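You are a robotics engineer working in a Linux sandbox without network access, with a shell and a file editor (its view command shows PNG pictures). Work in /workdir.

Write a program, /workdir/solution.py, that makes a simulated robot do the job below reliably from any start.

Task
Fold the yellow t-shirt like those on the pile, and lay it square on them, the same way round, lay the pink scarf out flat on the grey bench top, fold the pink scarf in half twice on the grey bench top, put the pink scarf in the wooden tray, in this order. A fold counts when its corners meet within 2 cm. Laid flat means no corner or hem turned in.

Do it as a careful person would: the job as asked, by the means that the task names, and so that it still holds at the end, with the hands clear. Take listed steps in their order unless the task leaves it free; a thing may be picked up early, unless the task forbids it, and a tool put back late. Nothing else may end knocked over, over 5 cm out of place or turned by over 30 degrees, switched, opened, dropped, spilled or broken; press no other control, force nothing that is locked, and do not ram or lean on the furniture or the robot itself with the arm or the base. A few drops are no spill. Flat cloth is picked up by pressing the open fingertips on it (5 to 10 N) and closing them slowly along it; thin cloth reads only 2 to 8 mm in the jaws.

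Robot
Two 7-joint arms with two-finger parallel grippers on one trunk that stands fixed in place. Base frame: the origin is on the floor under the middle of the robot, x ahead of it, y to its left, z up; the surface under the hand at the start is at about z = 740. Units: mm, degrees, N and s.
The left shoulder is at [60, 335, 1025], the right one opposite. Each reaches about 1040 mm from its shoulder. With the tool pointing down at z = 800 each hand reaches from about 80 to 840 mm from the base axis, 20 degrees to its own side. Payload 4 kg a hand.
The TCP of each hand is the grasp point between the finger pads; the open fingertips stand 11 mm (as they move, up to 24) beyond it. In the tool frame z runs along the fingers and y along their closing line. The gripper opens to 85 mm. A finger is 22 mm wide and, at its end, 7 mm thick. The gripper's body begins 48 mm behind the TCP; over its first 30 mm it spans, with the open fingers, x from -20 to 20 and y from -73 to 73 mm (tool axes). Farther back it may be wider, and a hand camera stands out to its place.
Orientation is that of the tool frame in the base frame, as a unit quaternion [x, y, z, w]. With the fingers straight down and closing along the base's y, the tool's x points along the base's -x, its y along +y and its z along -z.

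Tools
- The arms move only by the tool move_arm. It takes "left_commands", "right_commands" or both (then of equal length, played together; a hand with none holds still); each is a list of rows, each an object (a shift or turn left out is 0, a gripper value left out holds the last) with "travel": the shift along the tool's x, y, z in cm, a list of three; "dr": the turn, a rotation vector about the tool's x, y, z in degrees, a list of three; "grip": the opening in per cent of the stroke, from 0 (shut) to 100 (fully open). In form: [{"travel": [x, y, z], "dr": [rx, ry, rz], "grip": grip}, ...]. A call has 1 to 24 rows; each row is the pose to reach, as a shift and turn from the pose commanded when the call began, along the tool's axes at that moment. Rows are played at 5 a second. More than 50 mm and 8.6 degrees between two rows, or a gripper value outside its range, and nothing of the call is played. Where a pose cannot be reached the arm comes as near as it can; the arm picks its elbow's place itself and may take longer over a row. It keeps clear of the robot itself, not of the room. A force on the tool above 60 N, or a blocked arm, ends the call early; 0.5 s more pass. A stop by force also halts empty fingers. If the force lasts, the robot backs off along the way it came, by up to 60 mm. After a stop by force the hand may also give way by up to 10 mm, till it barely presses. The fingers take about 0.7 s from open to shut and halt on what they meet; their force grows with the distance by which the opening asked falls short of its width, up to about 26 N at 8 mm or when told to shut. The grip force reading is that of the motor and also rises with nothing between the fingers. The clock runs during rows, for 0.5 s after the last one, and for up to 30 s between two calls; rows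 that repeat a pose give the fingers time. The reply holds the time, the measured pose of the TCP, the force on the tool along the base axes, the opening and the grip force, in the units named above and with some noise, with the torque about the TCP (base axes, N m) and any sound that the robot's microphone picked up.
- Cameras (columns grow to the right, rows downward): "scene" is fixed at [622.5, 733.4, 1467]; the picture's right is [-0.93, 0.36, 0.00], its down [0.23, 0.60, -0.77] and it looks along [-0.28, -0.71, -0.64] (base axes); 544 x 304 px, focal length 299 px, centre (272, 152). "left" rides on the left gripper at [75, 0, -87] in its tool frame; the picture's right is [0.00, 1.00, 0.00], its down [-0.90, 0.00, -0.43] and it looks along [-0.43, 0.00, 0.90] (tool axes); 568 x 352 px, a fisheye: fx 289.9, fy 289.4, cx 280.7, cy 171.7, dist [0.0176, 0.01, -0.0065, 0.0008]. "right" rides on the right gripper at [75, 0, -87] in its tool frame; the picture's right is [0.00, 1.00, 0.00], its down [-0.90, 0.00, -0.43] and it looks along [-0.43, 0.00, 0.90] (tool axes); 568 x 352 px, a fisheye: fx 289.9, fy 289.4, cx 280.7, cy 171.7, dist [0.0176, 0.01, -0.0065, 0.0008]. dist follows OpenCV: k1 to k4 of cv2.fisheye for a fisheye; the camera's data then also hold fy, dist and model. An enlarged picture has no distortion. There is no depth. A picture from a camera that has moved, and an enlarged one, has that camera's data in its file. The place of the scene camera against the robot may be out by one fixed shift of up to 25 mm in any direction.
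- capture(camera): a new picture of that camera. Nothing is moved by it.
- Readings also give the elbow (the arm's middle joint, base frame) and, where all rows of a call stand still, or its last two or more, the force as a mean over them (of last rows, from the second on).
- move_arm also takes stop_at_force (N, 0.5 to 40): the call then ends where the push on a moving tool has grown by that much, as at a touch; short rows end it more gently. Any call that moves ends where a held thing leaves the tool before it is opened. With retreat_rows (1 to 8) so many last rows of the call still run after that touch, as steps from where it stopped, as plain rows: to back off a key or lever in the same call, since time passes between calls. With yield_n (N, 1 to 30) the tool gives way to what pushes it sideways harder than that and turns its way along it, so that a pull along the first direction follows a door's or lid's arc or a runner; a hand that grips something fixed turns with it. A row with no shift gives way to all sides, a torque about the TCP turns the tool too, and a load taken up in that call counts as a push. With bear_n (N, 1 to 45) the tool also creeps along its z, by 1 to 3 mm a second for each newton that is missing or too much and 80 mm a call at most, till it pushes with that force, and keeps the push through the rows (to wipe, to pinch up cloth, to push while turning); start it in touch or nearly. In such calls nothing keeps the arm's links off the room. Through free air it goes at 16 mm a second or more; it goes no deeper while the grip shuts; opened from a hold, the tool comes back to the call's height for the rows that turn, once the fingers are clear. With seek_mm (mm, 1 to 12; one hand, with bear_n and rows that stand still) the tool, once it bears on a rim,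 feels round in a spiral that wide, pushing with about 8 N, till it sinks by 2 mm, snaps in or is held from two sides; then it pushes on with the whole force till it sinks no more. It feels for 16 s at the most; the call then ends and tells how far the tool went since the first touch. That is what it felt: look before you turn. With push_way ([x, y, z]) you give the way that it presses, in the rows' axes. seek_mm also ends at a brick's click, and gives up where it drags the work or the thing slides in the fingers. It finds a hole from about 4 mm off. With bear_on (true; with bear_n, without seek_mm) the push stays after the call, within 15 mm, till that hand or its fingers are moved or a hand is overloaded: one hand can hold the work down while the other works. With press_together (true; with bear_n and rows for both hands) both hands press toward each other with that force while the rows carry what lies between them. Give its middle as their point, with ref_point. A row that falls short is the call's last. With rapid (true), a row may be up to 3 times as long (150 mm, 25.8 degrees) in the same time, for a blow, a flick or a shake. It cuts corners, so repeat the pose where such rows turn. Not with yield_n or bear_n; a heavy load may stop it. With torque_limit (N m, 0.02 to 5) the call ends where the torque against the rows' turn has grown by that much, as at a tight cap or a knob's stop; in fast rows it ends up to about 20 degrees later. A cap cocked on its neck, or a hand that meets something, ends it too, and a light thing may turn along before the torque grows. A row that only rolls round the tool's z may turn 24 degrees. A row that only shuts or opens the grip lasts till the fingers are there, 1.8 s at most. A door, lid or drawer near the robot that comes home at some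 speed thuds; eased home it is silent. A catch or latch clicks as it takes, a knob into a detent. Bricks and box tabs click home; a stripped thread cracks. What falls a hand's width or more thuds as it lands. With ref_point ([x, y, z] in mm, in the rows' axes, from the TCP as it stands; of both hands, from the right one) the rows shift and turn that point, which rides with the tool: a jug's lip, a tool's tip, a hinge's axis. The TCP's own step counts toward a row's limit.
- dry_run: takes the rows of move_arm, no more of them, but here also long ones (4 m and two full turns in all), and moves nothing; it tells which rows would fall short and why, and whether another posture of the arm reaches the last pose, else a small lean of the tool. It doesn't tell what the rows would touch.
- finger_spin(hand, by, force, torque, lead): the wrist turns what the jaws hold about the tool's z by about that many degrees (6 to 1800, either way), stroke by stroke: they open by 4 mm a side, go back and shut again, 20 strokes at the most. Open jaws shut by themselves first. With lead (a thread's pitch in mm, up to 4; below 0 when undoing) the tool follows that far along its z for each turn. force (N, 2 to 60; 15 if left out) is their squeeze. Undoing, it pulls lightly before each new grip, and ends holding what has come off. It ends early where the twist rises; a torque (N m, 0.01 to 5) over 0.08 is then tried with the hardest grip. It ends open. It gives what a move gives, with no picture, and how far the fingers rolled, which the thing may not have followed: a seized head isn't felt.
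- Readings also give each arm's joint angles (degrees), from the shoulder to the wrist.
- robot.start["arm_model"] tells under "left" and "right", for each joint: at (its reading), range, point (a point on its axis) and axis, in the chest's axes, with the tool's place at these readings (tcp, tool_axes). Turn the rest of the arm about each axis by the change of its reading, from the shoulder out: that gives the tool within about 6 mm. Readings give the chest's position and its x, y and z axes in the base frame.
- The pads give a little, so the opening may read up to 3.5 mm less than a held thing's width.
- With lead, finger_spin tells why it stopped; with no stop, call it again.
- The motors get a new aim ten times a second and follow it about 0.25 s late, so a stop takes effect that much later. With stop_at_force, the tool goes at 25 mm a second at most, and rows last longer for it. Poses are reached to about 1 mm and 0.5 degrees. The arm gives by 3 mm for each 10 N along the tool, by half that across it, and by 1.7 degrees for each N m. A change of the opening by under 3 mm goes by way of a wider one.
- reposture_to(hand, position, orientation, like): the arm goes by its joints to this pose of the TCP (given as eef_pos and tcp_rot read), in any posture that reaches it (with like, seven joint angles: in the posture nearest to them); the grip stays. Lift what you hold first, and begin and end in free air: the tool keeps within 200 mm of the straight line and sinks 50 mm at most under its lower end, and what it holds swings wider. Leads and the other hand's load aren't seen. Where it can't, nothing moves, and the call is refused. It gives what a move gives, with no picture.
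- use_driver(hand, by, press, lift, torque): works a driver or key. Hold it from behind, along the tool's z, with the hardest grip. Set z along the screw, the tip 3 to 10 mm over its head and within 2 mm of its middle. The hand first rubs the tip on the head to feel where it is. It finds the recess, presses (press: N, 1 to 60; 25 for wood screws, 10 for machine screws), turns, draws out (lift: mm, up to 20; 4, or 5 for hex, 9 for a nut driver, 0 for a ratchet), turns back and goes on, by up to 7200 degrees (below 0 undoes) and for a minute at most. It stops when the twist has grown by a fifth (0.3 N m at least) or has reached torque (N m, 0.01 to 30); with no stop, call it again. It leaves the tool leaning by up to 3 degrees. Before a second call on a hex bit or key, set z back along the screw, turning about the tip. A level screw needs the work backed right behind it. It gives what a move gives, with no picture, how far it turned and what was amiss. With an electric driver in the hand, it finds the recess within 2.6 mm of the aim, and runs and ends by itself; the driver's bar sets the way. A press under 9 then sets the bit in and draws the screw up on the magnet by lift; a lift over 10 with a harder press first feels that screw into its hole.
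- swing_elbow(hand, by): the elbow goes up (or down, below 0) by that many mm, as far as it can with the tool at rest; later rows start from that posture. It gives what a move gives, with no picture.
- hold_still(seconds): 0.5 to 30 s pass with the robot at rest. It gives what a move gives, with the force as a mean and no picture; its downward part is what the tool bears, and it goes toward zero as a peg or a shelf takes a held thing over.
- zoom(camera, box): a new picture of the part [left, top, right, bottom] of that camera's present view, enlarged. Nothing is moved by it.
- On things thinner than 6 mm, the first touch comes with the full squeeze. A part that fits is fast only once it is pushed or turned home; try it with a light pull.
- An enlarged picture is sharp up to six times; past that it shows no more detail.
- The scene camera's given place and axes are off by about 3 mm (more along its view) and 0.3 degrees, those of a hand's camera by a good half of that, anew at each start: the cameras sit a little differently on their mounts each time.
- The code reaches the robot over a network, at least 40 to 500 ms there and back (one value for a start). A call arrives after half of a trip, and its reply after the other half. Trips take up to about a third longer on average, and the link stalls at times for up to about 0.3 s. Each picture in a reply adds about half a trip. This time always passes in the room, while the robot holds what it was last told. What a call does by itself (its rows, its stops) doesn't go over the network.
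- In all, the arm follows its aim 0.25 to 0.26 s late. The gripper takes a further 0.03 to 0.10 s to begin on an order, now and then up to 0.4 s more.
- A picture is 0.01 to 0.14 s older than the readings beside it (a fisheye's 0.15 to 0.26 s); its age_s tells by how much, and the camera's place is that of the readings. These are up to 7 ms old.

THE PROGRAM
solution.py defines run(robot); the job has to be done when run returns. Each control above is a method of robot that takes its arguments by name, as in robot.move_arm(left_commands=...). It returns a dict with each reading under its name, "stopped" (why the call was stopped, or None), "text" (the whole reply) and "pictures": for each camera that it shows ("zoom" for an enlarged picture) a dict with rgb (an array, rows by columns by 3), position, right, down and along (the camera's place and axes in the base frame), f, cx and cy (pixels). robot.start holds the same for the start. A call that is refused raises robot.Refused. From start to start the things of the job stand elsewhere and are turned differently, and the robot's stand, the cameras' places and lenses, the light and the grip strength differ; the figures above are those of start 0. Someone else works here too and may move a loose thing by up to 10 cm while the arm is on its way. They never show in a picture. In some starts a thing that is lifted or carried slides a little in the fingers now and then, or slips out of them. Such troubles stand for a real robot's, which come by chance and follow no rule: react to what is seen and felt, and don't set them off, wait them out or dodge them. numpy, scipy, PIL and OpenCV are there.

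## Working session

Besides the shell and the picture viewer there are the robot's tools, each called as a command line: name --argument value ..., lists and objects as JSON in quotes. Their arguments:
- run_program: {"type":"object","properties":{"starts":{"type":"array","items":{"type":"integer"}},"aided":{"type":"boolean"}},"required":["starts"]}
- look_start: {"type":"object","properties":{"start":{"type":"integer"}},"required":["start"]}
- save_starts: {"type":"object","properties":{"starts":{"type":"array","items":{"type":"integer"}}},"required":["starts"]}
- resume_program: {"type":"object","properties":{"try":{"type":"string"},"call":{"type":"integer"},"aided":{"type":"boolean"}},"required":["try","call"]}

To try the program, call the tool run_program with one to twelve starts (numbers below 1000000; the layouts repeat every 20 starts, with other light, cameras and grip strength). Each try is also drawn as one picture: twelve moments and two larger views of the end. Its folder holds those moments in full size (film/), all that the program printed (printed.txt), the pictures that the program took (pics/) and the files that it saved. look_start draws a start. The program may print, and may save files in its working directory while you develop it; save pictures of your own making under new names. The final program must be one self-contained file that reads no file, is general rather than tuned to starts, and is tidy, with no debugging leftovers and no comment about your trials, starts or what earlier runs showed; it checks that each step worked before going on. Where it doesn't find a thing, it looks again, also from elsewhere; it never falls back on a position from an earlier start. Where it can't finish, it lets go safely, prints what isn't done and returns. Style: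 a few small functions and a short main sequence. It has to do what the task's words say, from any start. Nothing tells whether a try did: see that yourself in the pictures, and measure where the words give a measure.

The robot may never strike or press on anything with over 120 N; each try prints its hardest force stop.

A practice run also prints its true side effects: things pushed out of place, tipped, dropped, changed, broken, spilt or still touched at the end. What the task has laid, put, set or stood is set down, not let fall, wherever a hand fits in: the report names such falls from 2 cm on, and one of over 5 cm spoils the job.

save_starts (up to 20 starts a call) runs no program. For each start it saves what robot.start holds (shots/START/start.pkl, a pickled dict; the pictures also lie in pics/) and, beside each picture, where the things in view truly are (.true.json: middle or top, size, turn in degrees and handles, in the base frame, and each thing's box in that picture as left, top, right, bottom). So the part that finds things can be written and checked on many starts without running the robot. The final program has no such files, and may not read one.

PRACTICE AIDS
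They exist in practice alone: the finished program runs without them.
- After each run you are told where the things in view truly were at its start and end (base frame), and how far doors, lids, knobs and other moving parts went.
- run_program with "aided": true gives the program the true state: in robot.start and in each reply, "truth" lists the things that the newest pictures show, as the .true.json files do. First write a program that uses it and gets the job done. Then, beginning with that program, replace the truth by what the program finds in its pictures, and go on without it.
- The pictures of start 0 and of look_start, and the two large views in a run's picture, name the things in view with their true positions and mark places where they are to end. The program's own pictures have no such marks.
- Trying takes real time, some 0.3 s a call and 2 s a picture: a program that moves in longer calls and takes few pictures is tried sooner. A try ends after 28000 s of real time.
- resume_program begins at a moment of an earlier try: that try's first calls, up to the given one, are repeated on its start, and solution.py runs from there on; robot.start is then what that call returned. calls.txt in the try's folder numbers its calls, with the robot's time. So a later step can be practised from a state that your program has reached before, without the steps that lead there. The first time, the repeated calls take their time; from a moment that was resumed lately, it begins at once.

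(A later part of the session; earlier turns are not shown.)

```bash
cd /workdir && cat src/scarf.py; cat src/tr.py; cat src/e32.py; cat src/main.py
```

```text
# ---------------------------------------------------------------- the scarf

SCARF = 166 * np.array([[-1, 1], [-1, -1], [1, -1], [1, 1]])
TRAY_FLOOR, TRAY_RIM = 746.0, 768.0
OFF, SQUEEZE = 38, 18
SHORT = ((130, 146, 0), (65, 118, 6), (0, 76, 18), (-50, 35, 30), (-85, 12, 30))
LONG = ((190, 160, 0), (110, 122, 6), (-30, 105, 15), (-72, 48, 30), (-97, 12, 30))
GAP, INSET, PRESS = 48, 11, 7


def slide(arms, hand, pose, to, turn):
    """Presses the fingertips on the cloth and draws it along the bench."""
    arms.move({hand: lowest_at(pose, BENCH + 110)}, step=FAST)
    arms.move({hand: lowest_at(pose, BENCH + 45)})
    press(arms, {hand: pose}, BENCH, 5)
    arms.move({hand: lowest_at(within_reach(hand, arms.at(hand, to, yaw=pose[3] + turn, lean=0)), BENCH - 1)}, step=25)


def work_jaws(arms, hands, gaps, shift=None):
    """Takes the jaws through these openings with the fingertips at one height; a shift by hand keeps one finger still."""
    arms.move(*({h: arms.at(h, arms.pose[h][:2] + (shift[h] * (gap - arms.pose[h][6]) / 2 if shift else 0),
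                            arms.pose[h][2] + shortening(arms.pose[h][6]) - shortening(gap), gap=gap) for h in hands} for gap in gaps))


def unpinch(arms, hands, gap, shift=None):
    """Lets go by spreading the fingertips on the cloth, which smooths the pinch out."""
    press(arms, {h: arms.pose[h] for h in hands}, BENCH, 4)
    work_jaws(arms, hands, np.linspace(0, gap, 7)[1:], shift)
    arms.move({h: arms.at(h, z=BENCH + 60) for h in hands})


def jaws_at_hem(arms, hand, outline, corner, way, face):
    """The pose for pinching the hem a little way from a corner, anticlockwise (way 1) or clockwise (-1)."""
    i = (np.argmin(norm(outline - corner.xy, axis=1)) + 11 * way) % len(outline)
    hem = chords(outline, 8, 8)[i]
    return jaws(arms, hand, outline[i] + 18 * left_of(hem), bearing(hem), face)


def near_corner(outline, hand):
    return max(corners(outline), key=lambda corner: SIDE[hand] * corner.xy[1] - 0.5 * corner.xy[0])


def pinch_heap(arms, heap):
    """Slides the heap's near right corner off, which draws the near hem out, and pinches that hem."""
    corner = near_corner(heap, "right")
    hand, xy = HANDS[int(norm(corner.xy - SHOULDER["right"][:2]) < 720)], corner.xy - 46 * heading(corner.out)
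    to = vec(xy[0] + 15, np.clip(xy[1] - 230, -380, 110))
    arms.move({other(hand): aside(arms, other(hand), xy if hand == "right" else to)}, step=FAST)
    slide(arms, hand, jaws(arms, hand, xy, corner.out + 90, -SIDE[hand] * 70), to, -15)
    heap, _ = find(arms, "pink", to + [10, 130], 400)
    pinch(arms, {h: jaws_at_hem(arms, h, heap, near_corner(heap, h), SIDE[h], 0) for h in HANDS}, heap.mean(0))
    return 1


def pinch_best_hem(arms, outline, square):
    """Pinches a straight hem opposite a turned-in one; tells whether the scarf lies beyond it (1) or before it (-1)."""
    faults = np.array([misses(outline, np.linspace(square[i - 1], square[i], 5)).mean() for i in range(4)])
    i = np.argmin(faults - 0.5 * np.roll(faults, 2))
    inward = bearing(square[i] - square[i - 1]) + 90
    way = 1 if abs(wrap(inward - natural(square.mean(0)))) < 90 else -1
    ends = [min(corners(outline), key=lambda corner: norm(corner.xy - square[j])) for j in (i - 1, i)][::way]
    poses = {h: jaws_at_hem(arms, h, outline, end, way * SIDE[h], wrap(inward + 90 - 90 * way)) for h, end in zip(HANDS, ends)}
    pinch(arms, poses, outline.mean(0))
    return way


def lay_flat(arms, place, face, way):
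    """Stretches the hem between the hands and draws the hanging scarf out over the bench."""
    carry(arms, abreast(arms, place, face, 60 * way, 350))
    arms.raise_elbows()
    width = stretch(arms, 300) - 3
    path = ((210, 335), (195, 290), (0, 100), (-120, 45), (-150, 30), (-148, 20))
    carry(arms, *(abreast(arms, place, face, ahead * way, z, width) for ahead, z in path))
    closing = {h: heading(arms.pose[h][3] + 90) for h in HANDS}
    unpinch(arms, HANDS, 48, {h: closing[h] * np.sign(closing[h] @ (arms.pose[h][:2] - place)) for h in HANDS})


def spread_scarf(arms, place, side, xy):
    """Lays the scarf out, now and then on its other face, till no corner or hem is turned in; gives its outline."""
    for lays in range(10):
        outline, _ = find(arms, "pink", xy, 460)
        share, middle, angle = fit(SCARF, outline)
        square = placed(SCARF, middle, angle)
        if share > 0.9 - lays / 100 and misses(outline, square).max() < 12.5:
            return outline
        way = pinch_best_hem(arms, outline, square) if share > 0.33 else pinch_heap(arms, outline)
        lay_flat(arms, place, natural(place) - 20 * side, -way if lays % 4 == 3 else way)
        xy = place
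    raise Mishap("the scarf does not lie flat")


def midline(outline, near, insets):
    """For each hand the point on the line that halves the cloth, so far inside its edge, and the bearing across that line."""
    middle, angle, _ = rectangle(outline, near)
    along, across = placed(outline - middle, 0, -angle).T
    points = {}
    for hand, inset in zip(HANDS, insets):
        out = (SIDE[hand] * across[abs(along) < 20]).max() - inset
        ends = along[abs(SIDE[hand] * across - out + 15) < 15]
        check(len(ends) and ends.min() < 0 < ends.max(), "the scarf lies askew")
        points[hand] = placed([(np.median(ends[ends > 0]) + np.median(ends[ends < 0])) / 2, SIDE[hand] * out], middle, angle)
    return points, angle


def fold_under(arms, place, face, width, path):
    """Lifts the scarf by the line between the hands till both halves hang, and lays them down together."""
    carry(arms, raised(arms, 40, width), raised(arms, 170, width), abreast(arms, place, face, path[0][0] + 5, 180, width), step=30)
    arms.raise_elbows()
    carry(arms, *(abreast(arms, place, face, ahead, z, width, lean) for ahead, z, lean in path), step=30)
    let_go(arms, face + 180)


def fold_once(arms, place, side, flat):
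    face = natural(place) + 70 * side
    points, angle = midline(flat, face, (18, 18))
    pinch(arms, {h: jaws(arms, h, points[h], angle, angle - 90 * side) for h in HANDS}, flat.mean(0))
    fold_under(arms, place + [0, 40 * side], face, stretch(arms, span(arms) + 20), SHORT)
    return find(arms, "pink", place, 400)[0]


def holds_two_layers(arms, hand):
    return 2.3 < arms.last[hand + "_width"] < 6.5


def pinch_both_layers(arms, side, half):
    """One hand pinches the crease and draws it away, which arches both layers; the other hand shuts on that arch."""
    points, angle = midline(half, natural(half.mean(0)) - 20 * side, (18, INSET)[::side])
    at_hems, at_crease = HANDS[::side]
    away = -side * heading(angle + 90)
    crease = jaws(arms, at_crease, points[at_crease], angle, angle + 90 * SIDE[at_crease], gap=GAP)
    waiting, astride = (jaws(arms, at_hems, points[at_hems] + by * away, angle, angle + 90 * SIDE[at_hems], gap=70) for by in (-30, 30))
    arms.move({at_crease: lowest_at(crease, BENCH + 110)}, {at_hems: lowest_at(waiting, BENCH + 110)}, step=FAST)
    arms.raise_elbows()
    check(arms.move({at_crease: lowest_at(crease, BENCH + 40), at_hems: lowest_at(waiting, BENCH + 65)}), "the scarf is out of reach")
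    press(arms, {at_crease: crease}, BENCH, PRESS)
    shut(arms, [at_crease])
    if holds_two_layers(arms, at_crease):
        arms.move(*({at_crease: arms.at(at_crease, crease[:2] + by * away, BENCH + z)} for by, z in ((0, 32), (30, 32), (30, 18))),
                  {at_hems: lowest_at(astride, BENCH + 55)}, step=15)
        shut_on_arch(arms, at_hems, astride)


def shut_on_arch(arms, hand, pose):
    arms.move(*({hand: vec(pose[:2], BENCH + 8, pose[3:6], gap)} for gap in (pose[6], pose[6], 0)), step=15)


def fold_again(arms, place, side, half):
    for _ in range(5):
        pinch_both_layers(arms, side, half)
        if all(holds_two_layers(arms, h) for h in HANDS):
            fold_under(arms, place, 0, span(arms) - 2, LONG)
            return find(arms, "pink", place, 300, hand="left")[0]
        closed = [h for h in HANDS if arms.pose[h][6] == 0]
        unpinch(arms, closed, 82 if len(closed) == 2 else 56)
        half, _ = find(arms, "pink", half.mean(0), 400, hand=closed[::side][-1])
    raise Mishap("the two layers of the scarf cannot be pinched up together")


def square_corners(arms, side, packet):
    """Brings the four loose corners together by closing the jaws round them."""
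    middle, face, _ = rectangle(packet)
    shut_corner = packet[np.argmin(packet @ heading(face + 45 * side))]
    diagonal = unit(middle - shut_corner)
    pose = jaws(arms, "left", shut_corner + (norm(packet - shut_corner, axis=1).max() - 4) * diagonal, bearing(diagonal) + 90, -20, gap=85)
    arms.move({"left": lowest_at(pose, BENCH + 60)}, step=FAST)
    arms.raise_elbows()
    press(arms, {"left": pose}, BENCH, 4)
    work_jaws(arms, ["left"], [*np.linspace(85, SQUEEZE, 9)[1:], *[SQUEEZE] * 5, 32, 40])
    return find(arms, "pink", middle, 300, hand="left")[0]


def find_tray(arms, xy):
    """The rectangle round the tray, with the bearing of its right side."""
    for height in (480, 560, 420):
        tray = rectangle(find(arms, "brown", xy, height, hand="left", z=TRAY_RIM)[0], -90)
        if abs(tray[2] - 240).max() < 25:
            return tray
    raise Mishap("the tray is not to be seen")


def bring_beside_tray(arms, side, xy, tray_xy):
    """Slides the folded scarf along till its last crease faces the tray; gives the rectangles round both."""
    face = 0
    for _ in range(4):
        tray = find_tray(arms, tray_xy)
        middle, face, size = packet = rectangle(find(arms, "pink", xy, 300, hand="left")[0], face)
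        xy, turn = placed([165 + size[0] / 2, 6 * side], *tray[:2]), tray[1] - face
        if norm(middle - xy) < 20 and abs(turn) < 15:
            return packet, tray
        slide(arms, "left", jaws(arms, "left", middle, face + 45, face - 45, gap=85), xy, turn)
        face += turn
    raise Mishap("the scarf cannot be brought beside the tray")


def put_in_tray(arms, side, packet, tray):
    """Pinches the last crease, lifts it over the rim and lays the scarf down with the loose corners trailing."""
    middle, face, size = packet
    pinch(arms, {"left": jaws(arms, "left", placed([15 - size[0] / 2, -OFF * side], middle, face), face, 0, 2 * heading(face))}, middle, above=70)
    yaw = arms.pose["left"][3] + tray[1] - face
    path = ((138, 79), (62, 74), (2, 49), (-48, 26), (-68, 11))
    carry(arms, *({"left": arms.at("left", placed([ahead, (6 - OFF) * side], *tray[:2]), TRAY_FLOOR + z, yaw, 0)} for ahead, z in path), step=25)
    let_go(arms, tray[1] + 180, ["left"], 20)
    return find(arms, "pink", tray[0], 300, hand="left", z=TRAY_FLOOR + 4)[0]


def folded_to(outline, size, slack):
    """Whether a folded piece is no larger than it is when its corners meet, and not crumpled either."""
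    excess = np.sort(rectangle(outline)[2]) - size
    return excess.min() > -12 and excess.sum() < slack
def scoop(A, xy, face, depth, gap, lean, force, over, n):
    p = jaws(A, 'left', xy + (depth-gap/2)*heading(face), face, 0, lean*heading(face), gap)
    A.move({'left': lowest_at(p, BENCH+60)}, step=FAST); A.raise_elbows()
    press(A, {'left': p}, BENCH, force)
    work_jaws(A, ['left'], [*np.linspace(gap,0,n+1)[1:],0,0,0], {'left': -over*heading(face)}); log(A,'scoop',['left'])
    A.move({'left': A.at('left', z=BENCH+60)}, step=25); log(A,'pinch',['left'])
def put_in_tray(arms, side, packet, tray):
    middle, face, size = packet
    for i in range(3):
        scoop(arms, placed([-size[0] / 2, -OFF * side], middle, face), face, SC[0]+3*i, SC[1]+3*i, *SC[2:])
        if holds(arms, 'left'): break
    peek(arms, 'lifted', 'left', face)
    yaw = arms.pose["left"][3] + tray[1] - face
    path = ((138, 79), (62, 74), (2, 49), (-48, 26), (-68, 11))
    carry(arms, *({"left": arms.at("left", placed([ahead + (24 if SC[0]>45 else 0), (6 - OFF) * side], *tray[:2]), TRAY_FLOOR + z, yaw, 0)} for ahead, z in path), step=25)
    let_go(arms, tray[1] + 180, ["left"], 20)
    return find(arms, "pink", tray[0], 300, hand="left", z=TRAY_FLOOR + 4)[0]
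_after('put_in_tray','tray',-90)
def nextvar(V):
    i = int(open('/workdir/cnt').read()) if os.path.exists('/workdir/cnt') else 0
    return V[(int(os.path.basename(os.getcwd())[:3])-i) % len(V)]
K = START % 12
def shirt_to_pile(*a): pass
INSET = 12; TRIES = 1
SC = VARIANT = [(25,33,0.5,14,1.2,3),(25,33,2.5,10,1.0,3),(53,61,1,14,1.2,5),(21,30,1.5,14,1.2,3)][K%4]


# ---------------------------------------------------------------- the job

TRIES = 3


def survey(arms, colour):
    """The outline of a thing, from the first pictures if they show it."""
    seen = [TopView(arms.robot.start["pictures"][h], 0, BENCH + 25, 900).outline(colour) for h in HANDS]
    seen = [outline for outline in seen if outline is not None]
    return max(seen, key=lambda outline: cv2.contourArea(np.float32(outline))) if seen else find(arms, colour, (560, 0), 540)[0]


def shirt_to_pile(arms, place, xy, pile):
    fold_sides(arms, place, *spread_shirt(arms, place, xy))
    pile = folded_shirt(find(arms, "teal", pile, 440, z=PILE_TOP)[0])
    lay_on_pile(arms, find(arms, "yellow", place - [40, 0], 500)[0], pile)
    middle, neck, size = rectangle(find(arms, "yellow", pile[0], 440, z=PILE_TOP + 14)[0], pile[1])
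    check(norm(middle - pile[0]) < 35 and abs(neck - pile[1]) < 15 and abs(size - pile[2]).max() < 55, "the t-shirt does not lie square on the pile")


def fold_scarf(arms, place, xy, tray):
    side = free_side(place)
    half = fold_once(arms, place, side, spread_scarf(arms, place, side, xy))
    check(folded_to(half, (170, 339), 12), "the corners do not meet after the first fold")
    packet = square_corners(arms, side, fold_again(arms, vec(575, min(tray[1] - 360, 60)), side, half))
    check(folded_to(packet, (172, 172), 11), "the corners do not meet after the second fold")
    return packet.mean(0)


def scarf_to_tray(arms, side, xy, tray):
    packet, tray = bring_beside_tray(arms, side, xy, tray)
    packet = put_in_tray(arms, side, packet, tray)
    check(abs(placed(packet - tray[0], 0, -tray[1])).max() < 125, "the scarf is not inside the tray")
    check(folded_to(packet, (172, 172), 16), "the scarf lies in the tray, but its corners no longer meet")


def attempt(step, arms, place, xy, *more):
    """Does a step with the cloth that lies at xy; after a mishap sets the cloth down at the free place and begins again."""
    for _ in range(TRIES - 1):
        try:
            return step(arms, place, xy, *more)
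        except (Mishap, arms.robot.Refused):
            set_down(arms, place)
            xy = place
    return step(arms, place, xy, *more)


def run(robot):
    arms, place = Arms(robot), vec(540, 0)
    to_do = ["fold the t-shirt and lay it on the pile", "lay the scarf flat and fold it twice", "put the folded scarf in the tray"]
    try:
        shirt, pile, scarf = (survey(arms, colour) for colour in ("yellow", "teal", "pink"))
        tray = find_tray(arms, (450, scarf[:, 1].mean()))[0]
        place = vec(540, np.clip(0, pile[:, 1].max() + 210, tray[1] - 335))
        attempt(shirt_to_pile, arms, place, shirt.mean(0), pile.mean(0))
        to_do.pop(0)
        place = vec(552, np.clip(0, pile[:, 1].max() + 235, tray[1] - 402))
        packet = attempt(fold_scarf, arms, place, scarf.mean(0), tray)
        to_do.pop(0)
        scarf_to_tray(arms, free_side(place), packet, tray)
    except (Mishap, robot.Refused) as trouble:
        print(f"Not done: {'; '.join(to_do)} ({trouble}).")
        with contextlib.suppress(robot.Refused):
            set_down(arms, place)
```

```bash
cd /workdir && cat src/m.py src/v.py src/h.py
```

```text
import contextlib
import itertools
from collections import namedtuple

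import cv2
import numpy as np
from scipy.ndimage import maximum_filter1d
from scipy.spatial import cKDTree
from scipy.spatial.transform import Rotation as Rot

HANDS = ("left", "right")
SIDE = {"left": 1, "right": -1}
SHOULDER = {"left": np.array([60.0, 335.0, 1025.0]), "right": np.array([60.0, -335.0, 1025.0])}
UPPER_ARM, FOREARM, HAND, FINGERTIP = 421.0, 314.0, 334.0, 24.0
BENCH = 740.0
DOWN = Rot.from_quat([1, 0, 0, 0])
norm = np.linalg.norm


# ---------------------------------------------------------------- geometry

def vec(*parts):
    return np.hstack(parts).astype(float)


def unit(v):
    return np.asarray(v, float) / (norm(v) + 1e-9)


def left_of(v):
    return vec(-v[1], v[0])


def bearing(v):
    return np.degrees(np.arctan2(v[1], v[0]))


def heading(degrees):
    return vec(np.cos(np.radians(degrees)), np.sin(np.radians(degrees)))


def wrap(angle, period=360):
    return (angle + period / 2) % period - period / 2


# ---------------------------------------------------------------- moving

def attitude(pose):
    """A pose is x, y, z of the shut fingertips, yaw, the fingers' lean toward x and y, and the opening."""
    return Rot.from_rotvec([pose[5], -pose[4], 0], degrees=True) * Rot.from_euler("z", pose[3], degrees=True) * DOWN


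def tcp(pose):
    return pose[:3] - attitude(pose).apply([0, 0, FINGERTIP])


def shortening(gap):
    """How far the fingertips draw back as they open."""
    return 13 * (max(gap - 14, 0) / 71) ** 2.15


def lowest_at(pose, z):
    """The pose, raised or lowered so that the lowest corner of the fingers is at height z."""
    wide = pose[6] / 2 + 7
    corners = attitude(pose).apply([[x, y, -shortening(pose[6])] for x in (-11, 11) for y in (-wide, wide)])
    return vec(pose[:2], z - corners[:, 2].min(), pose[3:])


def within_reach(hand, pose):
    """The pose, with the fingers leaning as far as the arm needs to get there."""
    pose = pose.copy()
    out = unit((pose[:3] - SHOULDER[hand])[:2])
    for _ in range(85):
        along = attitude(pose).apply([0, 0, 1])
        wrist = pose[:3] - HAND * along - SHOULDER[hand]
        d = norm(wrist)
        if d < 262:
            pose[4:6] -= out
            continue
        if norm((wrist + SHOULDER[hand])[:2]) < 268:
            pose[4:6] -= unit(pose[:2])
            continue
        if d < UPPER_ARM + FOREARM - 18:
            slope = np.arcsin(wrist[2] / d) - np.arccos(np.clip((d * d + FOREARM**2 - UPPER_ARM**2) / (2 * d * FOREARM), -1, 1))
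            if along @ vec(np.cos(slope) * unit(wrist[:2]), np.sin(slope)) > np.cos(np.radians(108)):
                break
        pose[4:6] += out
    return pose


class Arms:
    """Moves the hands through poses given in the base frame."""

    def __init__(self, robot):
        self.robot, self.last = robot, dict(robot.start)
        self.pose = {h: self.measured(h, -100 * SIDE[h] * np.sign(self.last[h + "_joint angles"][6])) for h in HANDS}
        for hand in HANDS:
            self.reposture(hand, self.at(hand, yaw=0))

    def measured(self, hand, yaw_near):
        turn = Rot.from_quat(self.last[hand + "_tcp_rot"])
        along = turn.apply([0, 0, 1])
        lean = unit(along[:2]) * np.degrees(np.arccos(np.clip(-along[2], -1, 1)))
        yaw = bearing((Rot.from_rotvec([-lean[1], lean[0], 0], degrees=True) * turn).apply([1, 0, 0]))
        return vec(self.last[hand + "_eef_pos"] + FINGERTIP * along, yaw_near + wrap(yaw - yaw_near), lean, self.last[hand + "_width"])

    def at(self, hand, xy=None, z=None, yaw=None, lean=None, gap=None):
        pose = self.pose[hand].copy()
        for part, value in ((slice(0, 2), xy), (2, z), (3, yaw), (slice(4, 6), lean), (6, gap)):
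            if value is not None:
                pose[part] = value
        return pose

    def rows(self, hand, poses):
        start, back = tcp(self.pose[hand]), attitude(self.pose[hand]).inv()
        return [{"travel": (back.apply(tcp(p) - start) / 10).tolist(), "dr": (back * attitude(p)).as_rotvec(degrees=True).tolist(),
                 "grip": float(np.clip(p[6] / 0.85, 0, 100))} for p in poses]

    def plan(self, goals, step, turn):
        """The goals, cut into steps that are short enough for a row each."""
        path = {h: [self.pose[h]] for goal in goals for h in goal}
        for goal in goals:
            ends = {h: within_reach(h, goal[h]) if h in goal else path[h][-1] for h in path}
            fewest = max(int(max(norm((ends[h] - path[h][-1])[:3]) / step, norm((ends[h] - path[h][-1])[3:6]) / turn)) for h in path) + 1
            for n in range(fewest, fewest + 40):
                legs = {h: [within_reach(h, vec(p[:6], ends[h][6])) for p in np.linspace(path[h][-1], ends[h], n + 1)[1:]] for h in path}
                if all(np.degrees((attitude(a).inv() * attitude(b)).magnitude()) <= turn for h in path for a, b in zip(path[h][-1:] + legs[h], legs[h])):
                    break
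            else:
                legs = {h: list(np.linspace(path[h][-1], ends[h], 2 * fewest + 1)[1:]) for h in path}
            for h in path:
                path[h] += legs[h]
        return [dict(zip(path, poses)) for poses in zip(*path.values())][1:]

    def elbow_inward(self, hand):
        wrist = self.pose[hand][:3] - attitude(self.pose[hand]).apply([0, 0, HAND]) - SHOULDER[hand]
        return -SIDE[hand] * (self.last[hand + "_elbow"] - SHOULDER[hand])[:2] @ left_of(unit(wrist[:2]))

    def reposture(self, hand, pose):
        """Goes to a pose in free air by the joints, to end with the elbow up and the joints far from their limits."""
        out = bearing(pose[:2] - SHOULDER[hand][:2])
        like = vec(-SIDE[hand] * out, 20, 0, 85, 0, 80, SIDE[hand] * (out - pose[3]))
        with contextlib.suppress(self.robot.Refused):
            self.last.update(self.robot.reposture_to(hand=hand, position=tcp(pose).tolist(), orientation=attitude(pose).as_quat().tolist(), like=like.tolist()))
            self.pose[hand] = pose

    def raise_elbows(self, beyond=80):
        for hand in HANDS:
            if abs(self.last[hand + "_joint angles"][0]) > 130 and self.pose[hand][2] > BENCH + 100 and self.pose[hand][6] > 0:
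                self.reposture(hand, self.pose[hand])
            if self.elbow_inward(hand) > beyond:
                self.last.update(self.robot.swing_elbow(hand=hand, by=float(self.elbow_inward(hand) ** 2 / 520)))

    def move(self, *goals, step=45.0, hitches=2, **options):
        """Goes through the goals, each a pose by hand, passing over a few steps that fall short. Tells whether it got to the end."""
        rapid = step > 46
        steps = self.plan(goals, step, 25 if rapid else 8.4)
        for first in range(0, len(steps), 24):
            part = steps[first:first + 24]
            commands = {h + "_commands": self.rows(h, [poses[h] for poses in part]) for h in part[0]}
            self.last.update(self.robot.move_arm(**commands, **options, **({"rapid": True} if rapid else {})))
            if self.last["stopped"] or "out of reach" in self.last["text"]:
                break
            self.pose.update(part[-1])
        else:
            return True
        self.pose.update({h: vec(self.measured(h, pose[3])[:6], part[-1][h][6]) for h, pose in part[len(part) // 2].items()})
        if self.last["stopped"] or not hitches:
            return False
        self.raise_elbows(60)
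        reached = first + np.argmin([sum(norm((pose - self.pose[h])[:6]) for h, pose in poses.items()) for poses in part])
        return self.move(*(steps[reached + 2:] or steps[-1:]), step=step, hitches=hitches - 1, **options)


# ---------------------------------------------------------------- seeing

HUES = {"yellow": (41, 10, 0.53), "pink": (335, 22, 0.22), "teal": (183, 22, 0.4), "brown": (16, 14, 0.25)}
BENCH_X = (195, 985)
Corner = namedtuple("Corner", "xy out bend")


def project(camera, points):
    d = np.asarray(points, float) - camera["position"]
    x, y, z = d @ camera["right"], d @ camera["down"], d @ camera["along"]
    if camera.get("model") == "fisheye":
        r = np.hypot(x, y) + 1e-9
        angle = np.arctan2(r, z)
        scale = angle * np.polyval([*camera["dist"][::-1], 1], angle**2) / r
    else:
        scale = 1 / np.maximum(z, 1e-3)
    return np.stack([camera["cx"] + camera["f"] * x * scale, camera["cy"] + camera.get("fy", camera["f"]) * y * scale], -1)


def disc(radius):
    return cv2.getStructuringElement(cv2.MORPH_ELLIPSE, (2 * radius + 1,) * 2)


class TopView:
    """A picture redrawn from above on a level plane, 1 mm to the pixel; columns run along x and rows along y."""

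    def __init__(self, camera, y, z=BENCH + 3, span=420):
        self.origin = vec(BENCH_X[0], round(y) - span)
        ys, xs = np.mgrid[:2 * span, :BENCH_X[1] - BENCH_X[0]]
        where = project(camera, np.dstack([xs + self.origin[0], ys + self.origin[1], np.full(xs.shape, z)])).astype(np.float32)
        rgb = cv2.remap(np.asarray(camera["rgb"], np.float32), where, None, cv2.INTER_LINEAR)
        self.seen = rgb.max(2) > 0
        pale = rgb[(rgb.min(2) > 0.62 * rgb.max(2)) & (rgb.min(2) > 55)]
        self.rgb = rgb / (np.median(pale, 0) if len(pale) else np.float32(128))
        self.hue, self.saturation, self.value = cv2.split(cv2.cvtColor(cv2.GaussianBlur(self.rgb, (0, 0), 1), cv2.COLOR_RGB2HSV))

    def coloured(self, colour):
        hue, spread, saturation = HUES[colour]
        return ((abs(wrap(self.hue - hue)) < spread) & (self.saturation > saturation) & (self.value > 0.2)).astype(np.uint8)

    def outline(self, colour):
        """The outline of the largest patch of that colour, in the base frame; None if there is none."""
        mask = cv2.morphologyEx(cv2.morphologyEx(self.coloured(colour), cv2.MORPH_CLOSE, disc(3)), cv2.MORPH_OPEN, disc(2))
        patch = max(cv2.findContours(mask, cv2.RETR_EXTERNAL, cv2.CHAIN_APPROX_NONE)[0], key=cv2.contourArea, default=None)
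        return None if patch is None or cv2.contourArea(patch) < 5000 else evenly(cv2.approxPolyDP(patch, 1, True)[:, 0] + self.origin)

    def shows_all(self, outline):
        inner = cv2.erode(np.uint8(self.seen), disc(5), borderValue=0)
        return inner[tuple(np.int32(outline - self.origin).T[::-1])].all()

    def white_within(self, outline):
        """The area of white print inside an outline."""
        inner = cv2.erode(cv2.fillPoly(np.zeros(self.seen.shape, np.uint8), [np.int32(outline - self.origin)], 1), disc(8))
        return np.count_nonzero(inner & (self.saturation < 0.65 * np.median(self.saturation[inner > 0])))


def rectangle(outline, near=0.0):
    """Middle, bearing (the side nearest to the given one) and size of the tightest rectangle round an outline."""
    middle, _, angle = cv2.minAreaRect(np.float32(outline))
    angle = near + wrap(angle - near, 90)
    return vec(middle), angle, vec(np.ptp(outline @ heading(angle)), np.ptp(outline @ heading(angle + 90)))


def folded_shirt(outline):
    """The rectangle round a folded shirt, with its bearing toward the neck: the end that fills it least."""
    middle, angle, size = rectangle(outline)
    angle += 90 * (size[1] > size[0])
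    end = np.linspace([max(size), -0.8 * min(size)], [max(size), 0.8 * min(size)], 30) / 2
    return rectangle(outline, max(wrap(angle), wrap(angle + 180), key=lambda way: misses(outline, placed(end, middle, way)).mean()))


def misses(outline, points):
    return cKDTree(outline).query(points)[0]


def evenly(polygon):
    """Points every 3 mm along a polygon, anticlockwise."""
    ring = np.vstack([polygon, polygon[:1]])[::1 if cv2.contourArea(np.float32(polygon), True) > 0 else -1]
    run = vec(0, np.cumsum(norm(np.diff(ring, axis=0), axis=1)))
    return np.stack([np.interp(np.arange(0, run[-1], 3), run, axis) for axis in ring.T], 1)


def chords(outline, back, ahead):
    d = np.roll(outline, -ahead, 0) - np.roll(outline, back, 0)
    return d / (norm(d, axis=1, keepdims=True) + 1e-9)


def corners(outline, least=40, legs=10):
    """Place, outward bearing and bend of each outer corner of an outline, the sharpest first."""
    before, after = bearing(chords(outline, legs, 0).T), bearing(chords(outline, 0, legs).T)
    bend = wrap(after - before)
    peaks = np.flatnonzero((bend == maximum_filter1d(bend, 2 * legs + 1, mode="wrap")) & (bend > least))
    found = []
    for i in peaks[np.argsort(-bend[peaks])]:
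        out, near = before[i] + bend[i] / 2 - 90, np.roll(outline, legs // 2 - i, 0)[:legs + 1]
        found.append(Corner(near[np.argmax(near @ heading(out))], wrap(out), bend[i]))
    return found


def placed(points, origin, angle):
    return np.asarray(points, float) @ np.array([heading(angle), heading(angle + 90)]) + origin


def fit(polygon, outline):
    """Lays a polygon along as much of an outline as it can: the share of it that matches, its origin and its bearing."""
    shape, tangents = evenly(polygon), chords(outline, 2, 2)
    tree = cKDTree(np.hstack([outline, 14 * tangents]))
    best = (0, outline.mean(0), 0)
    for seen, own in itertools.product(corners(outline)[:9], corners(shape, 70)):
        angle = seen.out - own.out
        origin = seen.xy - placed(own.xy, 0, angle)
        for slack in (45, 35, 25, 18, 14, 12, 12):
            points = placed(shape[::3], origin, angle)
            distance, i = tree.query(np.hstack([points, 14 * chords(points, 1, 1)]))
            weight, (tx, ty) = np.exp(-(distance / slack) ** 2), tangents[i].T
            rows = np.stack([-ty, tx, ((points - origin) * tangents[i]).sum(1) / 200], 1)
            errors = ((outline[i] - points) * rows[:, :2]).sum(1)
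            change = np.linalg.solve(rows.T * weight @ rows + 0.3 * np.eye(3), rows.T * weight @ errors)
            origin, angle = origin + change[:2], angle + np.degrees(change[2] / 200)
        best = max(best, (weight.mean(), origin, wrap(angle)), key=lambda found: found[0])
    return best


# ---------------------------------------------------------------- handling cloth

FAST = 110.0


class Mishap(Exception):
    """A step did not work and has to be begun again."""


def check(good, otherwise):
    if not good:
        raise Mishap(otherwise)


def other(hand):
    return HANDS[hand == "left"]


def holds(arms, hand):
    return arms.pose[hand][6] == 0 and 0.8 < arms.last[hand + "_width"] < 22


def aside(arms, hand, xy):
    """The pose in which an idle hand waits while the other works at a place."""
    return arms.at(hand, (450, SIDE[hand] * np.clip(SIDE[hand] * xy[1] + 420, 120, 480)), 1040, 0, 0, 85)


def look(arms, xy, height, hand=None, z=BENCH + 3):
    """Looks down on a place with one hand's camera; the other hand, if it is empty, moves out of the picture."""
    hand = hand or HANDS[int(xy[1] < 0)]
    goal, idle = {hand: arms.at(hand, (np.clip(xy[0] - 60, 400, 650), xy[1]), BENCH + height, 0, (15, 0), 85)}, other(hand)
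    if not holds(arms, idle):
        goal[idle] = aside(arms, idle, xy)
    arms.move({h: arms.at(h, z=max(arms.pose[h][2], BENCH + 130)) for h in goal}, goal, goal, step=FAST)
    return TopView(arms.robot.zoom(camera=hand, box=[130, 0, 430, 260])["pictures"]["zoom"], xy[1], z)


def find(arms, colour, xy, height, whole=True, **options):
    """The outline of the thing of that colour, and the view of it. Looks again from elsewhere till it shows whole."""
    elsewhere = [(560, 0), (560, -450), (560, 450)]
    while True:
        view = look(arms, xy, height, **options)
        outline = view.outline(colour)
        if whole and outline is not None and not view.shows_all(outline):
            view = look(arms, outline.mean(0), min(height + 120, 560), **options)
            outline = view.outline(colour)
        if outline is not None:
            return outline, view
        check(elsewhere, f"nothing {colour} is to be seen")
        xy, height = elsewhere.pop(0), 540


def jaws(arms, hand, xy, closing, yaw_near=None, lean=0, gap=45):
    """The pose with the open fingers over a place, closing along a bearing; to reach far they lean so that both stay level."""
    yaw_near = SIDE[hand] * 15 if yaw_near is None else yaw_near
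    pose = arms.at(hand, xy, BENCH, yaw_near + wrap(closing - 90 - yaw_near, 180), lean, gap)
    gain = heading(pose[3]) @ unit(xy - SHOULDER[hand][:2])
    for _ in range(35):
        if abs(gain) > 0.3 and norm(within_reach(hand, pose) - pose) > 0:
            pose[4:6] += np.sign(gain) * heading(pose[3])
    return within_reach(hand, pose)


def press(arms, poses, floor, force):
    """Lowers the fingertips till they bear on what lies there with about that force."""
    arms.move(*({h: lowest_at(p, floor + z) for h, p in poses.items()} for z in (20, 10, 5, 2, 2 - force / 2)), stop_at_force=20)
    check(all(arms.pose[h][2] < lowest_at(p, floor + 11)[2] for h, p in poses.items()), "something is in the way of the fingers")
    for _ in range(4):
        lacking = {h: force - arms.last[h + "_force"][2] for h in poses}
        if max(map(abs, lacking.values())) < 3:
            break
        arms.move({h: arms.at(h, z=arms.pose[h][2] - lacking[h] / 2.2) for h in poses})


def shut(arms, hands):
    """Shuts the jaws along the cloth; two hands come together by the length that they gather from between them."""
    between = heading(facing(arms) + 90)
    shift = {h: vec(-SIDE[h] * (len(hands) - 1) * 0.4 * arms.pose[h][6] * abs(heading(arms.pose[h][3] + 90) @ between) * between,
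                    shortening(arms.pose[h][6])) for h in hands}
    arms.move(*({h: vec(arms.pose[h][:3] + min(part, 1) * shift[h] + [0, 0, part], arms.pose[h][3:6], 0) for h in hands}
                for part in np.linspace(0.3, 2.1, 7)))


def pinch(arms, poses, inside, floor=BENCH, above=110):
    """Pinches the cloth up; a hand that comes up empty tries again nearer to a point inside."""
    empty = dict(poses)
    arms.move({h: lowest_at(p, floor + above) for h, p in poses.items()}, step=FAST)
    arms.raise_elbows()
    for _ in range(3):
        check(arms.move({h: lowest_at(empty[h], floor + 45) if h in empty else arms.at(h, z=floor + 12) for h in poses}), "the cloth is out of reach")
        press(arms, empty, floor, 7)
        shut(arms, empty)
        up = {h: arms.at(h, z=floor + 60) for h in poses}
        if not arms.move(up, step=25):
            arms.move(up, step=25)
        empty = {h: vec(p[:2] + 7 * unit(inside - p[:2]), p[2:]) for h, p in {**poses, **empty}.items() if not holds(arms, h)}
        if not empty:
            return
    raise Mishap("the cloth cannot be pinched up")


def carry(arms, *goals, step=45.0):
    """Moves, and checks that the shut hands still hold the cloth."""
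    arrived = arms.move(*goals, step=step)
    check(all(holds(arms, h) for h in HANDS if arms.pose[h][6] == 0), "the cloth slipped out of the fingers")
    check(arrived, "the arms could not carry the cloth all the way")


def let_go(arms, away, hands=HANDS, gap=30):
    """Opens the jaws a little while they draw off the cloth along a bearing."""
    arms.move(*({h: arms.at(h, arms.pose[h][:2] + off * heading(away), arms.pose[h][2] + up, gap=gap) for h in hands}
                for off, up in ((0.27 * gap, 3), (gap / 2, 6), (0.67 * gap, 12), (gap, 40), (gap, 80))))


def set_down(arms, place):
    """Lowers whatever the hands hold on to the free part of the bench and lets go of it."""
    holding = [h for h in HANDS if holds(arms, h)]
    for hand in set(HANDS) - set(holding):
        arms.move({hand: arms.at(hand, gap=60)}, {hand: arms.at(hand, z=max(arms.pose[hand][2], 1000), gap=60)},
                  {hand: arms.at(hand, (450, place[1] + SIDE[hand] * 400), 1040, 0, 0, 60)})
    if holding:
        arms.move({h: arms.at(h, z=BENCH + 400) for h in holding})
        for ahead, height in ((-80, 480), (120, 15)):
            arms.move(abreast(arms, place, 0, ahead, height) if len(holding) == 2 else
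                      {h: arms.at(h, place + [ahead, 0], BENCH + height, 0, 0) for h in holding})
        let_go(arms, 0, holding, 60)


def natural(xy):
    """The bearing that two hands side by side face most easily at a place."""
    return np.mean([bearing(xy - SHOULDER[h][:2]) for h in HANDS])


def free_side(place):
    """1 where two hands at a place can turn to the left more freely, else -1."""
    return 1 if place[1] < 0 else -1


def span(arms):
    return norm((arms.pose["left"] - arms.pose["right"])[:2])


def facing(arms):
    return wrap(bearing(arms.pose["left"] - arms.pose["right"]) - 90)


def abreast(arms, origin, face, ahead, height, width=None, lean=0):
    """Both hands side by side, facing and leaning along a bearing, so far ahead of a point and so high above the bench."""
    half, turn = (width or span(arms)) / 2 * heading(face + 90), wrap(face - facing(arms))
    return {h: arms.at(h, origin + ahead * heading(face) + SIDE[h] * half, BENCH + height, arms.pose[h][3] + turn, lean * heading(face))
            for h in HANDS}


def raised(arms, height, width=None):
    return abreast(arms, (arms.pose["left"] + arms.pose["right"])[:2] / 2, facing(arms), 0, height, width)


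def stretch(arms, most):
    """Draws the hands apart till the cloth between them is taut, and gives their distance."""
    arms.move(raised(arms, arms.pose["left"][2] - BENCH, most), step=8, stop_at_force=1.5)
    return span(arms)
```

```bash
cd /workdir && cat src/shirt.py; cat src/dev.py src/devs.py; cat b.sh s.sh; cat src/peek.py src/stage.py
```

```text
# ---------------------------------------------------------------- the t-shirt

HALF_SHIRT = np.array([[0, 158], [255, 158], [252, 197], [328, 245], [396, 135], [438, 52], [420, 20]], float)
SHIRT = np.vstack([HALF_SHIRT, HALF_SHIRT[::-1] * [1, -1]])
HEMS, CUFFS = SHIRT[[0, -1]], SHIRT[[3, -4]]
BODY = np.array([(x, y) for x, y in evenly(SHIRT) if abs(y) < 130 or 30 < x < 230])
PILE_TOP = 781.0


def jaws_at_tip(arms, hand, tip, depth):
    return jaws(arms, hand, tip.xy - depth * heading(tip.out), tip.out)


def tips_at(outline, points):
    """The corners of an outline that lie at two points, the left one first; None unless both show, side by side."""
    tips = [min(corners(outline), key=lambda tip: norm(tip.xy - point)) for point in points]
    if max(norm(tip.xy - point) for tip, point in zip(tips, points)) < 36 and abs(unit(tips[0].xy - tips[1].xy)[1]) > 0.25:
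        return sorted(tips, key=lambda tip: -tip.xy[1])


def drape(arms, place, way, height, width, most):
    """Stretches the shirt between the hands and draws it out over the bench, away from the robot (way 1) or toward it (-1)."""
    start = abreast(arms, place, 0, 0, height, width)
    carry(arms, raised(arms, 170), {h: vec(p[:3], np.clip(p[3], -60, 60), p[4:]) for h, p in start.items()})
    width = stretch(arms, most) - 6
    path = ((-160, height), (-160, height - 60), (90, 115), (235, 45), (260, 6)) if way > 0 else ((280, height), (260, height - 60), (0, 120), (-195, 40), (-220, 5))
    carry(arms, *(abreast(arms, place, 0, ahead, z, width) for ahead, z in path))
    let_go(arms, 90 - 90 * way, gap=45)


def unfurl(arms, place, outline, tip):
    """Draws the shirt out into a strip by one tip, takes its far end with the other hand and spreads it."""
    def right(x, y, height):
        return {"right": arms.at("right", place + [x, y], BENCH + height, 0, 0)}

    arms.move({"left": arms.at("left", (450, place[1] + 480), 1100, 0, 0)}, step=FAST)
    pinch(arms, {"right": jaws_at_tip(arms, "right", tip, 15)}, outline.mean(0), above=170)
    carry(arms, {"right": arms.at("right", z=BENCH + 330)}, right(30, 100, 520), right(30, -100, 240), right(60, -300, 80))
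    outline, _ = find(arms, "yellow", place + [30, 100], 380, hand="left", whole=False)
    end = max(corners(outline), key=lambda corner: norm(corner.xy - arms.pose["right"][:2]))
    pinch(arms, {"left": jaws_at_tip(arms, "left", end, 15)}, outline.mean(0))
    drape(arms, place, 1, 410, span(arms) - 20, 540)


def spread_shirt(arms, place, xy):
    """Lays the shirt flat, print up and neck away from the robot; gives the middle of its hem and its bearing."""
    height = 400
    for _ in range(9):
        outline, view = find(arms, "yellow", xy, height)
        share, origin, angle = fit(SHIRT, outline)
        flat = misses(outline, placed(BODY, origin, angle)).max() < 30 and abs(angle) < 30
        if flat and view.white_within(outline) > 600:
            return origin, angle
        hems, cuffs = (share > 0.38 and tips_at(outline, placed(pair, origin, angle)) for pair in (HEMS, CUFFS))
        if flat or not (hems or cuffs):
            unfurl(arms, place, outline, (hems or corners(outline))[0])
        else:
            pinch(arms, {h: jaws_at_tip(arms, h, tip, 20) for h, tip in zip(HANDS, hems or cuffs)}, outline.mean(0))
            drape(arms, place, *((-1, 465, 255, 330) if hems else (1, 400, 420, 520)))
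        xy, height = place, 540
    raise Mishap("the t-shirt does not lie flat")


def fold_sides(arms, place, origin, angle):
    """Hangs the shirt from one fold line and lays it down forth and back, so that both sides end underneath."""
    side = free_side(place)
    line = placed([[15, 80 * side], [404, 80 * side]], origin, angle)
    pinch(arms, {h: jaws(arms, h, xy, angle + 90) for h, xy in zip(HANDS[::side], line)}, line.mean(0))
    width, centre, face = span(arms) + 3, place - [45, 0], 65 * side
    carry(arms, raised(arms, 120), abreast(arms, centre, face, 100, 335, width))
    arms.raise_elbows()
    path = ((-70, 158), (-208, 88), (-100, 107), (0, 72), (50, 30), (70, 6))
    carry(arms, *(abreast(arms, centre, face, ahead, z, width) for ahead, z in path), step=30)
    let_go(arms, face)


def over_pile(arms, pile, ahead, height, width):
    """Both hands over the pile, drawn toward the left shoulder where the left arm would not reach so far."""
    middle, neck, _ = pile
    poses = abreast(arms, middle, neck, ahead, height, width)
    poses["left"][4:6] = 25 * heading(neck - 90)
    out = poses["left"][:3] - SHOULDER["left"]
    return {h: vec(p[:2] - max(norm(out) - 1035, 0) * unit(out[:2]), p[2:]) for h, p in poses.items()}


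def lay_on_pile(arms, strip, pile):
    """Hangs the strip from its middle and lays it on the pile, the hem half under the neck half."""
    middle, neck, size = folded_shirt(strip)
    check(400 < size[0] < 480 and 150 < size[1] < 225, "the sides of the t-shirt are not folded in")
    along, across = placed(strip - middle, 0, -neck).T
    crease = size[0] / 2 - 230
    edges = across[abs(along - crease) < 20]
    left, right = placed([[crease, edges.max() - 27], [crease, edges.min() + 16]], middle, neck)
    pinch(arms, {"left": jaws(arms, "left", left, neck, neck - 90, 25 * heading(neck - 90)), "right": jaws(arms, "right", right, neck, neck - 90)}, middle, BENCH + 2)
    width = span(arms)
    carry(arms, {h: arms.at(h, z=BENCH + 270) for h in HANDS}, over_pile(arms, pile, 132, 290, width))
    path = [over_pile(arms, pile, ahead, z, width) for ahead, z in ((127, 228), (72, 213), (-58, 85), (-93, 55))]
    carry(arms, *path[:-1], {h: lowest_at(within_reach(h, p), PILE_TOP + 12) for h, p in path[-1].items()}, step=30)
    let_go(arms, pile[1] + 180)


import pickle, os, json, glob, builtins, time, sys, traceback
T0 = time.time()
START = int(os.getcwd().split('start')[1].split('_')[0]) if 'start' in os.getcwd() else 0
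def print(*a, **k):
    with open('log.txt','a') as f: builtins.print(*a, file=f)
def log(A, n, hands=HANDS, joints=False):
    L = A.last
    M = {h: A.measured(h, A.pose[h][3]) for h in hands}
    print('%-9s %.0f/%.1f'%(n, time.time()-T0, L['clock']), *[f"| {h[0]} {np.round(M[h][:6]).astype(int).tolist()} e{norm((M[h]-A.pose[h])[:3]):.0f} " + (f"q{np.round(L[h+'_joint angles']).astype(int).tolist()} ez{L[h+'_elbow'][2]:.0f}" if joints else f"F{np.round(L[h+'_force']).astype(int).tolist()} w{L[h+'_width']} el{A.elbow_inward(h):.0f} q{L[h+'_joint angles'][6]:.0f}") for h in hands])
TRUTH = {}
class Spy:
    def __init__(s, r): s.r = r; s.start = r.start; s.Refused = r.Refused; s.n = 0
    def __getattr__(s, name):
        def call(**k):
            r = getattr(s.r, name)(**k); s.n += 1
            if name in ('move_arm','swing_elbow','reposture_to'):
                extra=[l[:170] for l in r['text'].split('\n') if not l.startswith(('left_','right_','clock','chest','stops so')) and 'joints allow' not in l and 'as much as was asked' not in l and l.strip()]
                if extra: print('   !', s.n, *extra)
            elif name in ('zoom','capture'):
                print('   pic', s.n, name, k.get('camera'))
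                for t in r.get('truth',[]):
                    d = {k: t.get(k) for k in (('own_corners','neck','lies_open','top_z') if 'top_z' in t else ('centre','yaw') if 'tilt' in t else ()) if k in t}
                    if d and TRUTH.get(t['name']) != d: print('   truth', t['name'].replace('folded ','')[:4], str(d).replace('.0,',',').replace('.0]',']').replace("'",''))
                    if d: TRUTH[t['name']] = d
            return r
        return call
def side(A, p, half=45):
    if 'scene' not in A.robot.start.setdefault('pictures',{}): A.robot.start['pictures']['scene'] = A.robot.capture(camera='scene')['pictures']['scene']
    u,v = project(A.robot.start['pictures']['scene'], p); u=np.clip(u,half*1.6,543-half*1.6); v=np.clip(v,half,303-half)
    A.robot.zoom(camera='scene', box=[int(u-half*1.6),int(v-half),int(u+half*1.6),int(v+half)])
def own(): return np.array(TRUTH['pink scarf']['own_corners'], float)
def _wrap(name):
    f = globals()[name]
    def g(A, *a, **k):
        try: return f(A, *a, **k)
        finally: log(A, name, list(a[0]) if name in ('press','shut','pinch','carry') else HANDS)
    globals()[name] = g
for _n in ('shut','pinch','carry','stretch','let_go'): _wrap(_n)
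def _show(name, fmt):
    f = globals()[name]
    def g(*a, **k):
        r = f(*a, **k); print(name, fmt(r, *a)); return r
    globals()[name] = g
R0 = lambda x: str(np.round(x).astype(int).tolist()).replace(' ','')
_show('fit', lambda r,*a: '%.2f %s %d'%(r[0],R0(r[1]),r[2]))
_show('folded_shirt', lambda r,*a: ' '.join(map(R0,r)))
ORDER = []
def rep(n, f, o=None):
    if 'pink scarf' not in TRUTH: return print('>>', n, o is None or R0(rectangle(o,f)[2]))
    q = own(); d = placed(q[:,:2]-q[:,:2].mean(0), 0, -f); i = ORDER or [0,1,2,3]
    print('>>', n, '' if o is None else R0(rectangle(o,f)[2]), R0(d[i]), 'z', R0(q[i,2]-740), 'max %d'%max(norm(a-b) for a in d for b in d))
_fit = fit
def fit(shape, o):
    sc, org, ang = _fit(shape, o)
    if shape is SCARF:
        F = natural(org)-20*(1 if org[1]<30 else -1); Q = placed(SCARF, org, F+wrap(ang-F,90))
        print('flat %.2f'%sc, R0(misses(o,Q)), TRUTH.get('pink scarf',{}).get('lies_open',''))
    return sc, org, ang
_fo = fold_once
def fold_once(A, place, s, o):
    m, a, _ = rectangle(o, natural(place)+70*s); Q = placed(SCARF, m, a)
    if 'pink scarf' in TRUTH: ORDER[:] = [np.argmin(norm(own()[:,:2]-p,axis=1)) for p in Q[[3,0,1,2]]][::s]
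    o = _fo(A, place, s, o); rep('fold1', natural(place)+70*s, o); return o
def _after(name, label, face):
    f = globals()[name]
    def g(A, *a):
        o = f(A, *a); rep(label, face, o)
        if label == 'tray': T = a[2]; print('off', R0(placed(rectangle(o)[0]-T[0],0,-T[1])), round(rectangle(o,T[1])[1]-T[1]))
        return o
    globals()[name] = g
_after('fold_again','fold2',0); _after('square_corners','square',0); _after('put_in_tray','tray',-90)
def peek(A, n, hand, f=None):
    A.robot.zoom(camera=hand, box=[130,110,430,350]); rep(n, facing(A) if f is None else f)
_soa = shut_on_arch
def shut_on_arch(A, hand, pose):
    peek(A, 'arch', hand)
    _soa(A, hand, pose); log(A, 'work_jaws_shut')
    if PEEK: peek(A, 'shut', hand)
_carry = carry
def carry(A, *g, **k):
    _carry(A, *g, **k)
    if PEEK and span(A) < 160 and A.pose['left'][2] > 890: side(A, A.pose['left'][:3]-[0,60,70]); rep('hung', facing(A))
PEEK = False
class Mishap(Exception):
    def __init__(s, m): super().__init__(m); print('MISHAP', m)
_run = run
def run(robot):
    print(time.ctime(), 'variant', VARIANT); _run(Spy(robot)); print(time.ctime())
_find = find
def find(A, *a, **k):
    if A.last['clock'] > LIMIT: raise SystemExit
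    return _find(A, *a, **k)
LIMIT = 1e9; VARIANT = ''
FORCE = [0]
_h2 = holds_two_layers
def holds_two_layers(A, h):
    print('>> w', h, A.last[h+'_width']); return _h2(A, h) and FORCE[0] != sum(A.pose[k][6]==0 for k in HANDS)
_pbl = pinch_both_layers
def pinch_both_layers(A, s, half):
    if len(FORCE) > 1: FORCE[0] = 0; rep('again', rectangle(half, natural(half.mean(0))+70*s)[1], half); print('>> undo')
    FORCE.append(0); return _pbl(A, s, half)
#!/bin/bash
cd /workdir; cat src/m.py src/v.py src/h.py src/shirt.py src/scarf.py src/main.py ${1:+src/dev.py} "${@/#/src/}" > solution.py; python3 -m pyflakes solution.py 2>/dev/null | grep -v "imported but\|redefinition"; python3 -c "import ast;ast.parse(open('solution.py').read())"
#!/bin/bash
date; for d in $(ls -d /workdir/runs/$1_start* | sort -V); do echo "== ${d##*start} $(head -1 $d/log.txt | cut -c33-) $(grep -h -E "^flat" $d/log.txt | tail -n +2 | cut -d' ' -f2,3 | tr '\n' ';')"; grep -h -E "^>> (w|undo|first|second)" $d/log.txt | sed -E 's/>> //; s/w (.)[a-z]+ /\1/' | tr '\n' ' '; echo; grep -h -E "^(>>|MISHAP|off)" $d/log.txt | grep -v -E "^>> (w|undo|first|second|${2:-zzz})" | cut -c1-120; grep -h '!' $d/log.txt | grep -v "held thing left" | sed 's/hand out of reach, approached as far as the arm can//' | cut -c1-110 | head -2; done
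"""peek.py RUN starts label cols [crop x0 y0 x1 y1 as fractions]: raw picture before each '>> label' line"""
exec(open('/workdir/src/tools.py').read())
run,starts,labels,cols=sys.argv[1:5]; ims=[];L=[]; W=1560//int(cols); c=list(map(float,sys.argv[5:9])) or [0,0,1,1]
for d in dirs(run,starts):
    P=zooms(d); n=-1
    for line in open(d+'/log.txt'):
        if line.startswith('   pic') and 'scene' not in line: n+=1
        if any(line.startswith('>> '+l) for l in labels.split(',')):
            im=cv2.imread(P[n]); h,w=im.shape[:2]; ims.append(im[int(c[1]*h):int(c[3]*h),int(c[0]*w):int(c[2]*w)]); L.append(d.split('start')[1]+':'+line[:12].strip('> '))
mont(ims,'/workdir/v/m.png',int(cols),W,L)
"""stage.py RUN starts label[,label] cols: the picture taken just before each '>> label' line"""
exec(open('/workdir/src/tools.py').read())
run,starts,labels,cols=sys.argv[1:5]; ims=[];L=[]; W=1560//int(cols)
for d in dirs(run,starts):
    P=zooms(d); n=-1
    for line in open(d+'/log.txt'):
        if line.startswith('   pic') and 'scene' not in line: n+=1
        if any(line.startswith(('>> '+l, l)) for l in labels.split(',')):
            c=load(P[n]); o=TopView(c,c['position'][1]).outline(os.environ.get('C','pink')); m=(o.max(0)+o.min(0))/2; h=np.ptp(o,axis=0).max()/2+15
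            ims.append(cv2.resize(ortho(c,m[0]-h,m[0]+h,m[1]-h,m[1]+h,z=744,res=2*h/W),(W,W))); L.append(d.split('start')[1]+':'+line[:9].strip('> '))
mont(ims,'/workdir/v/m.png',int(cols),W,L)
```

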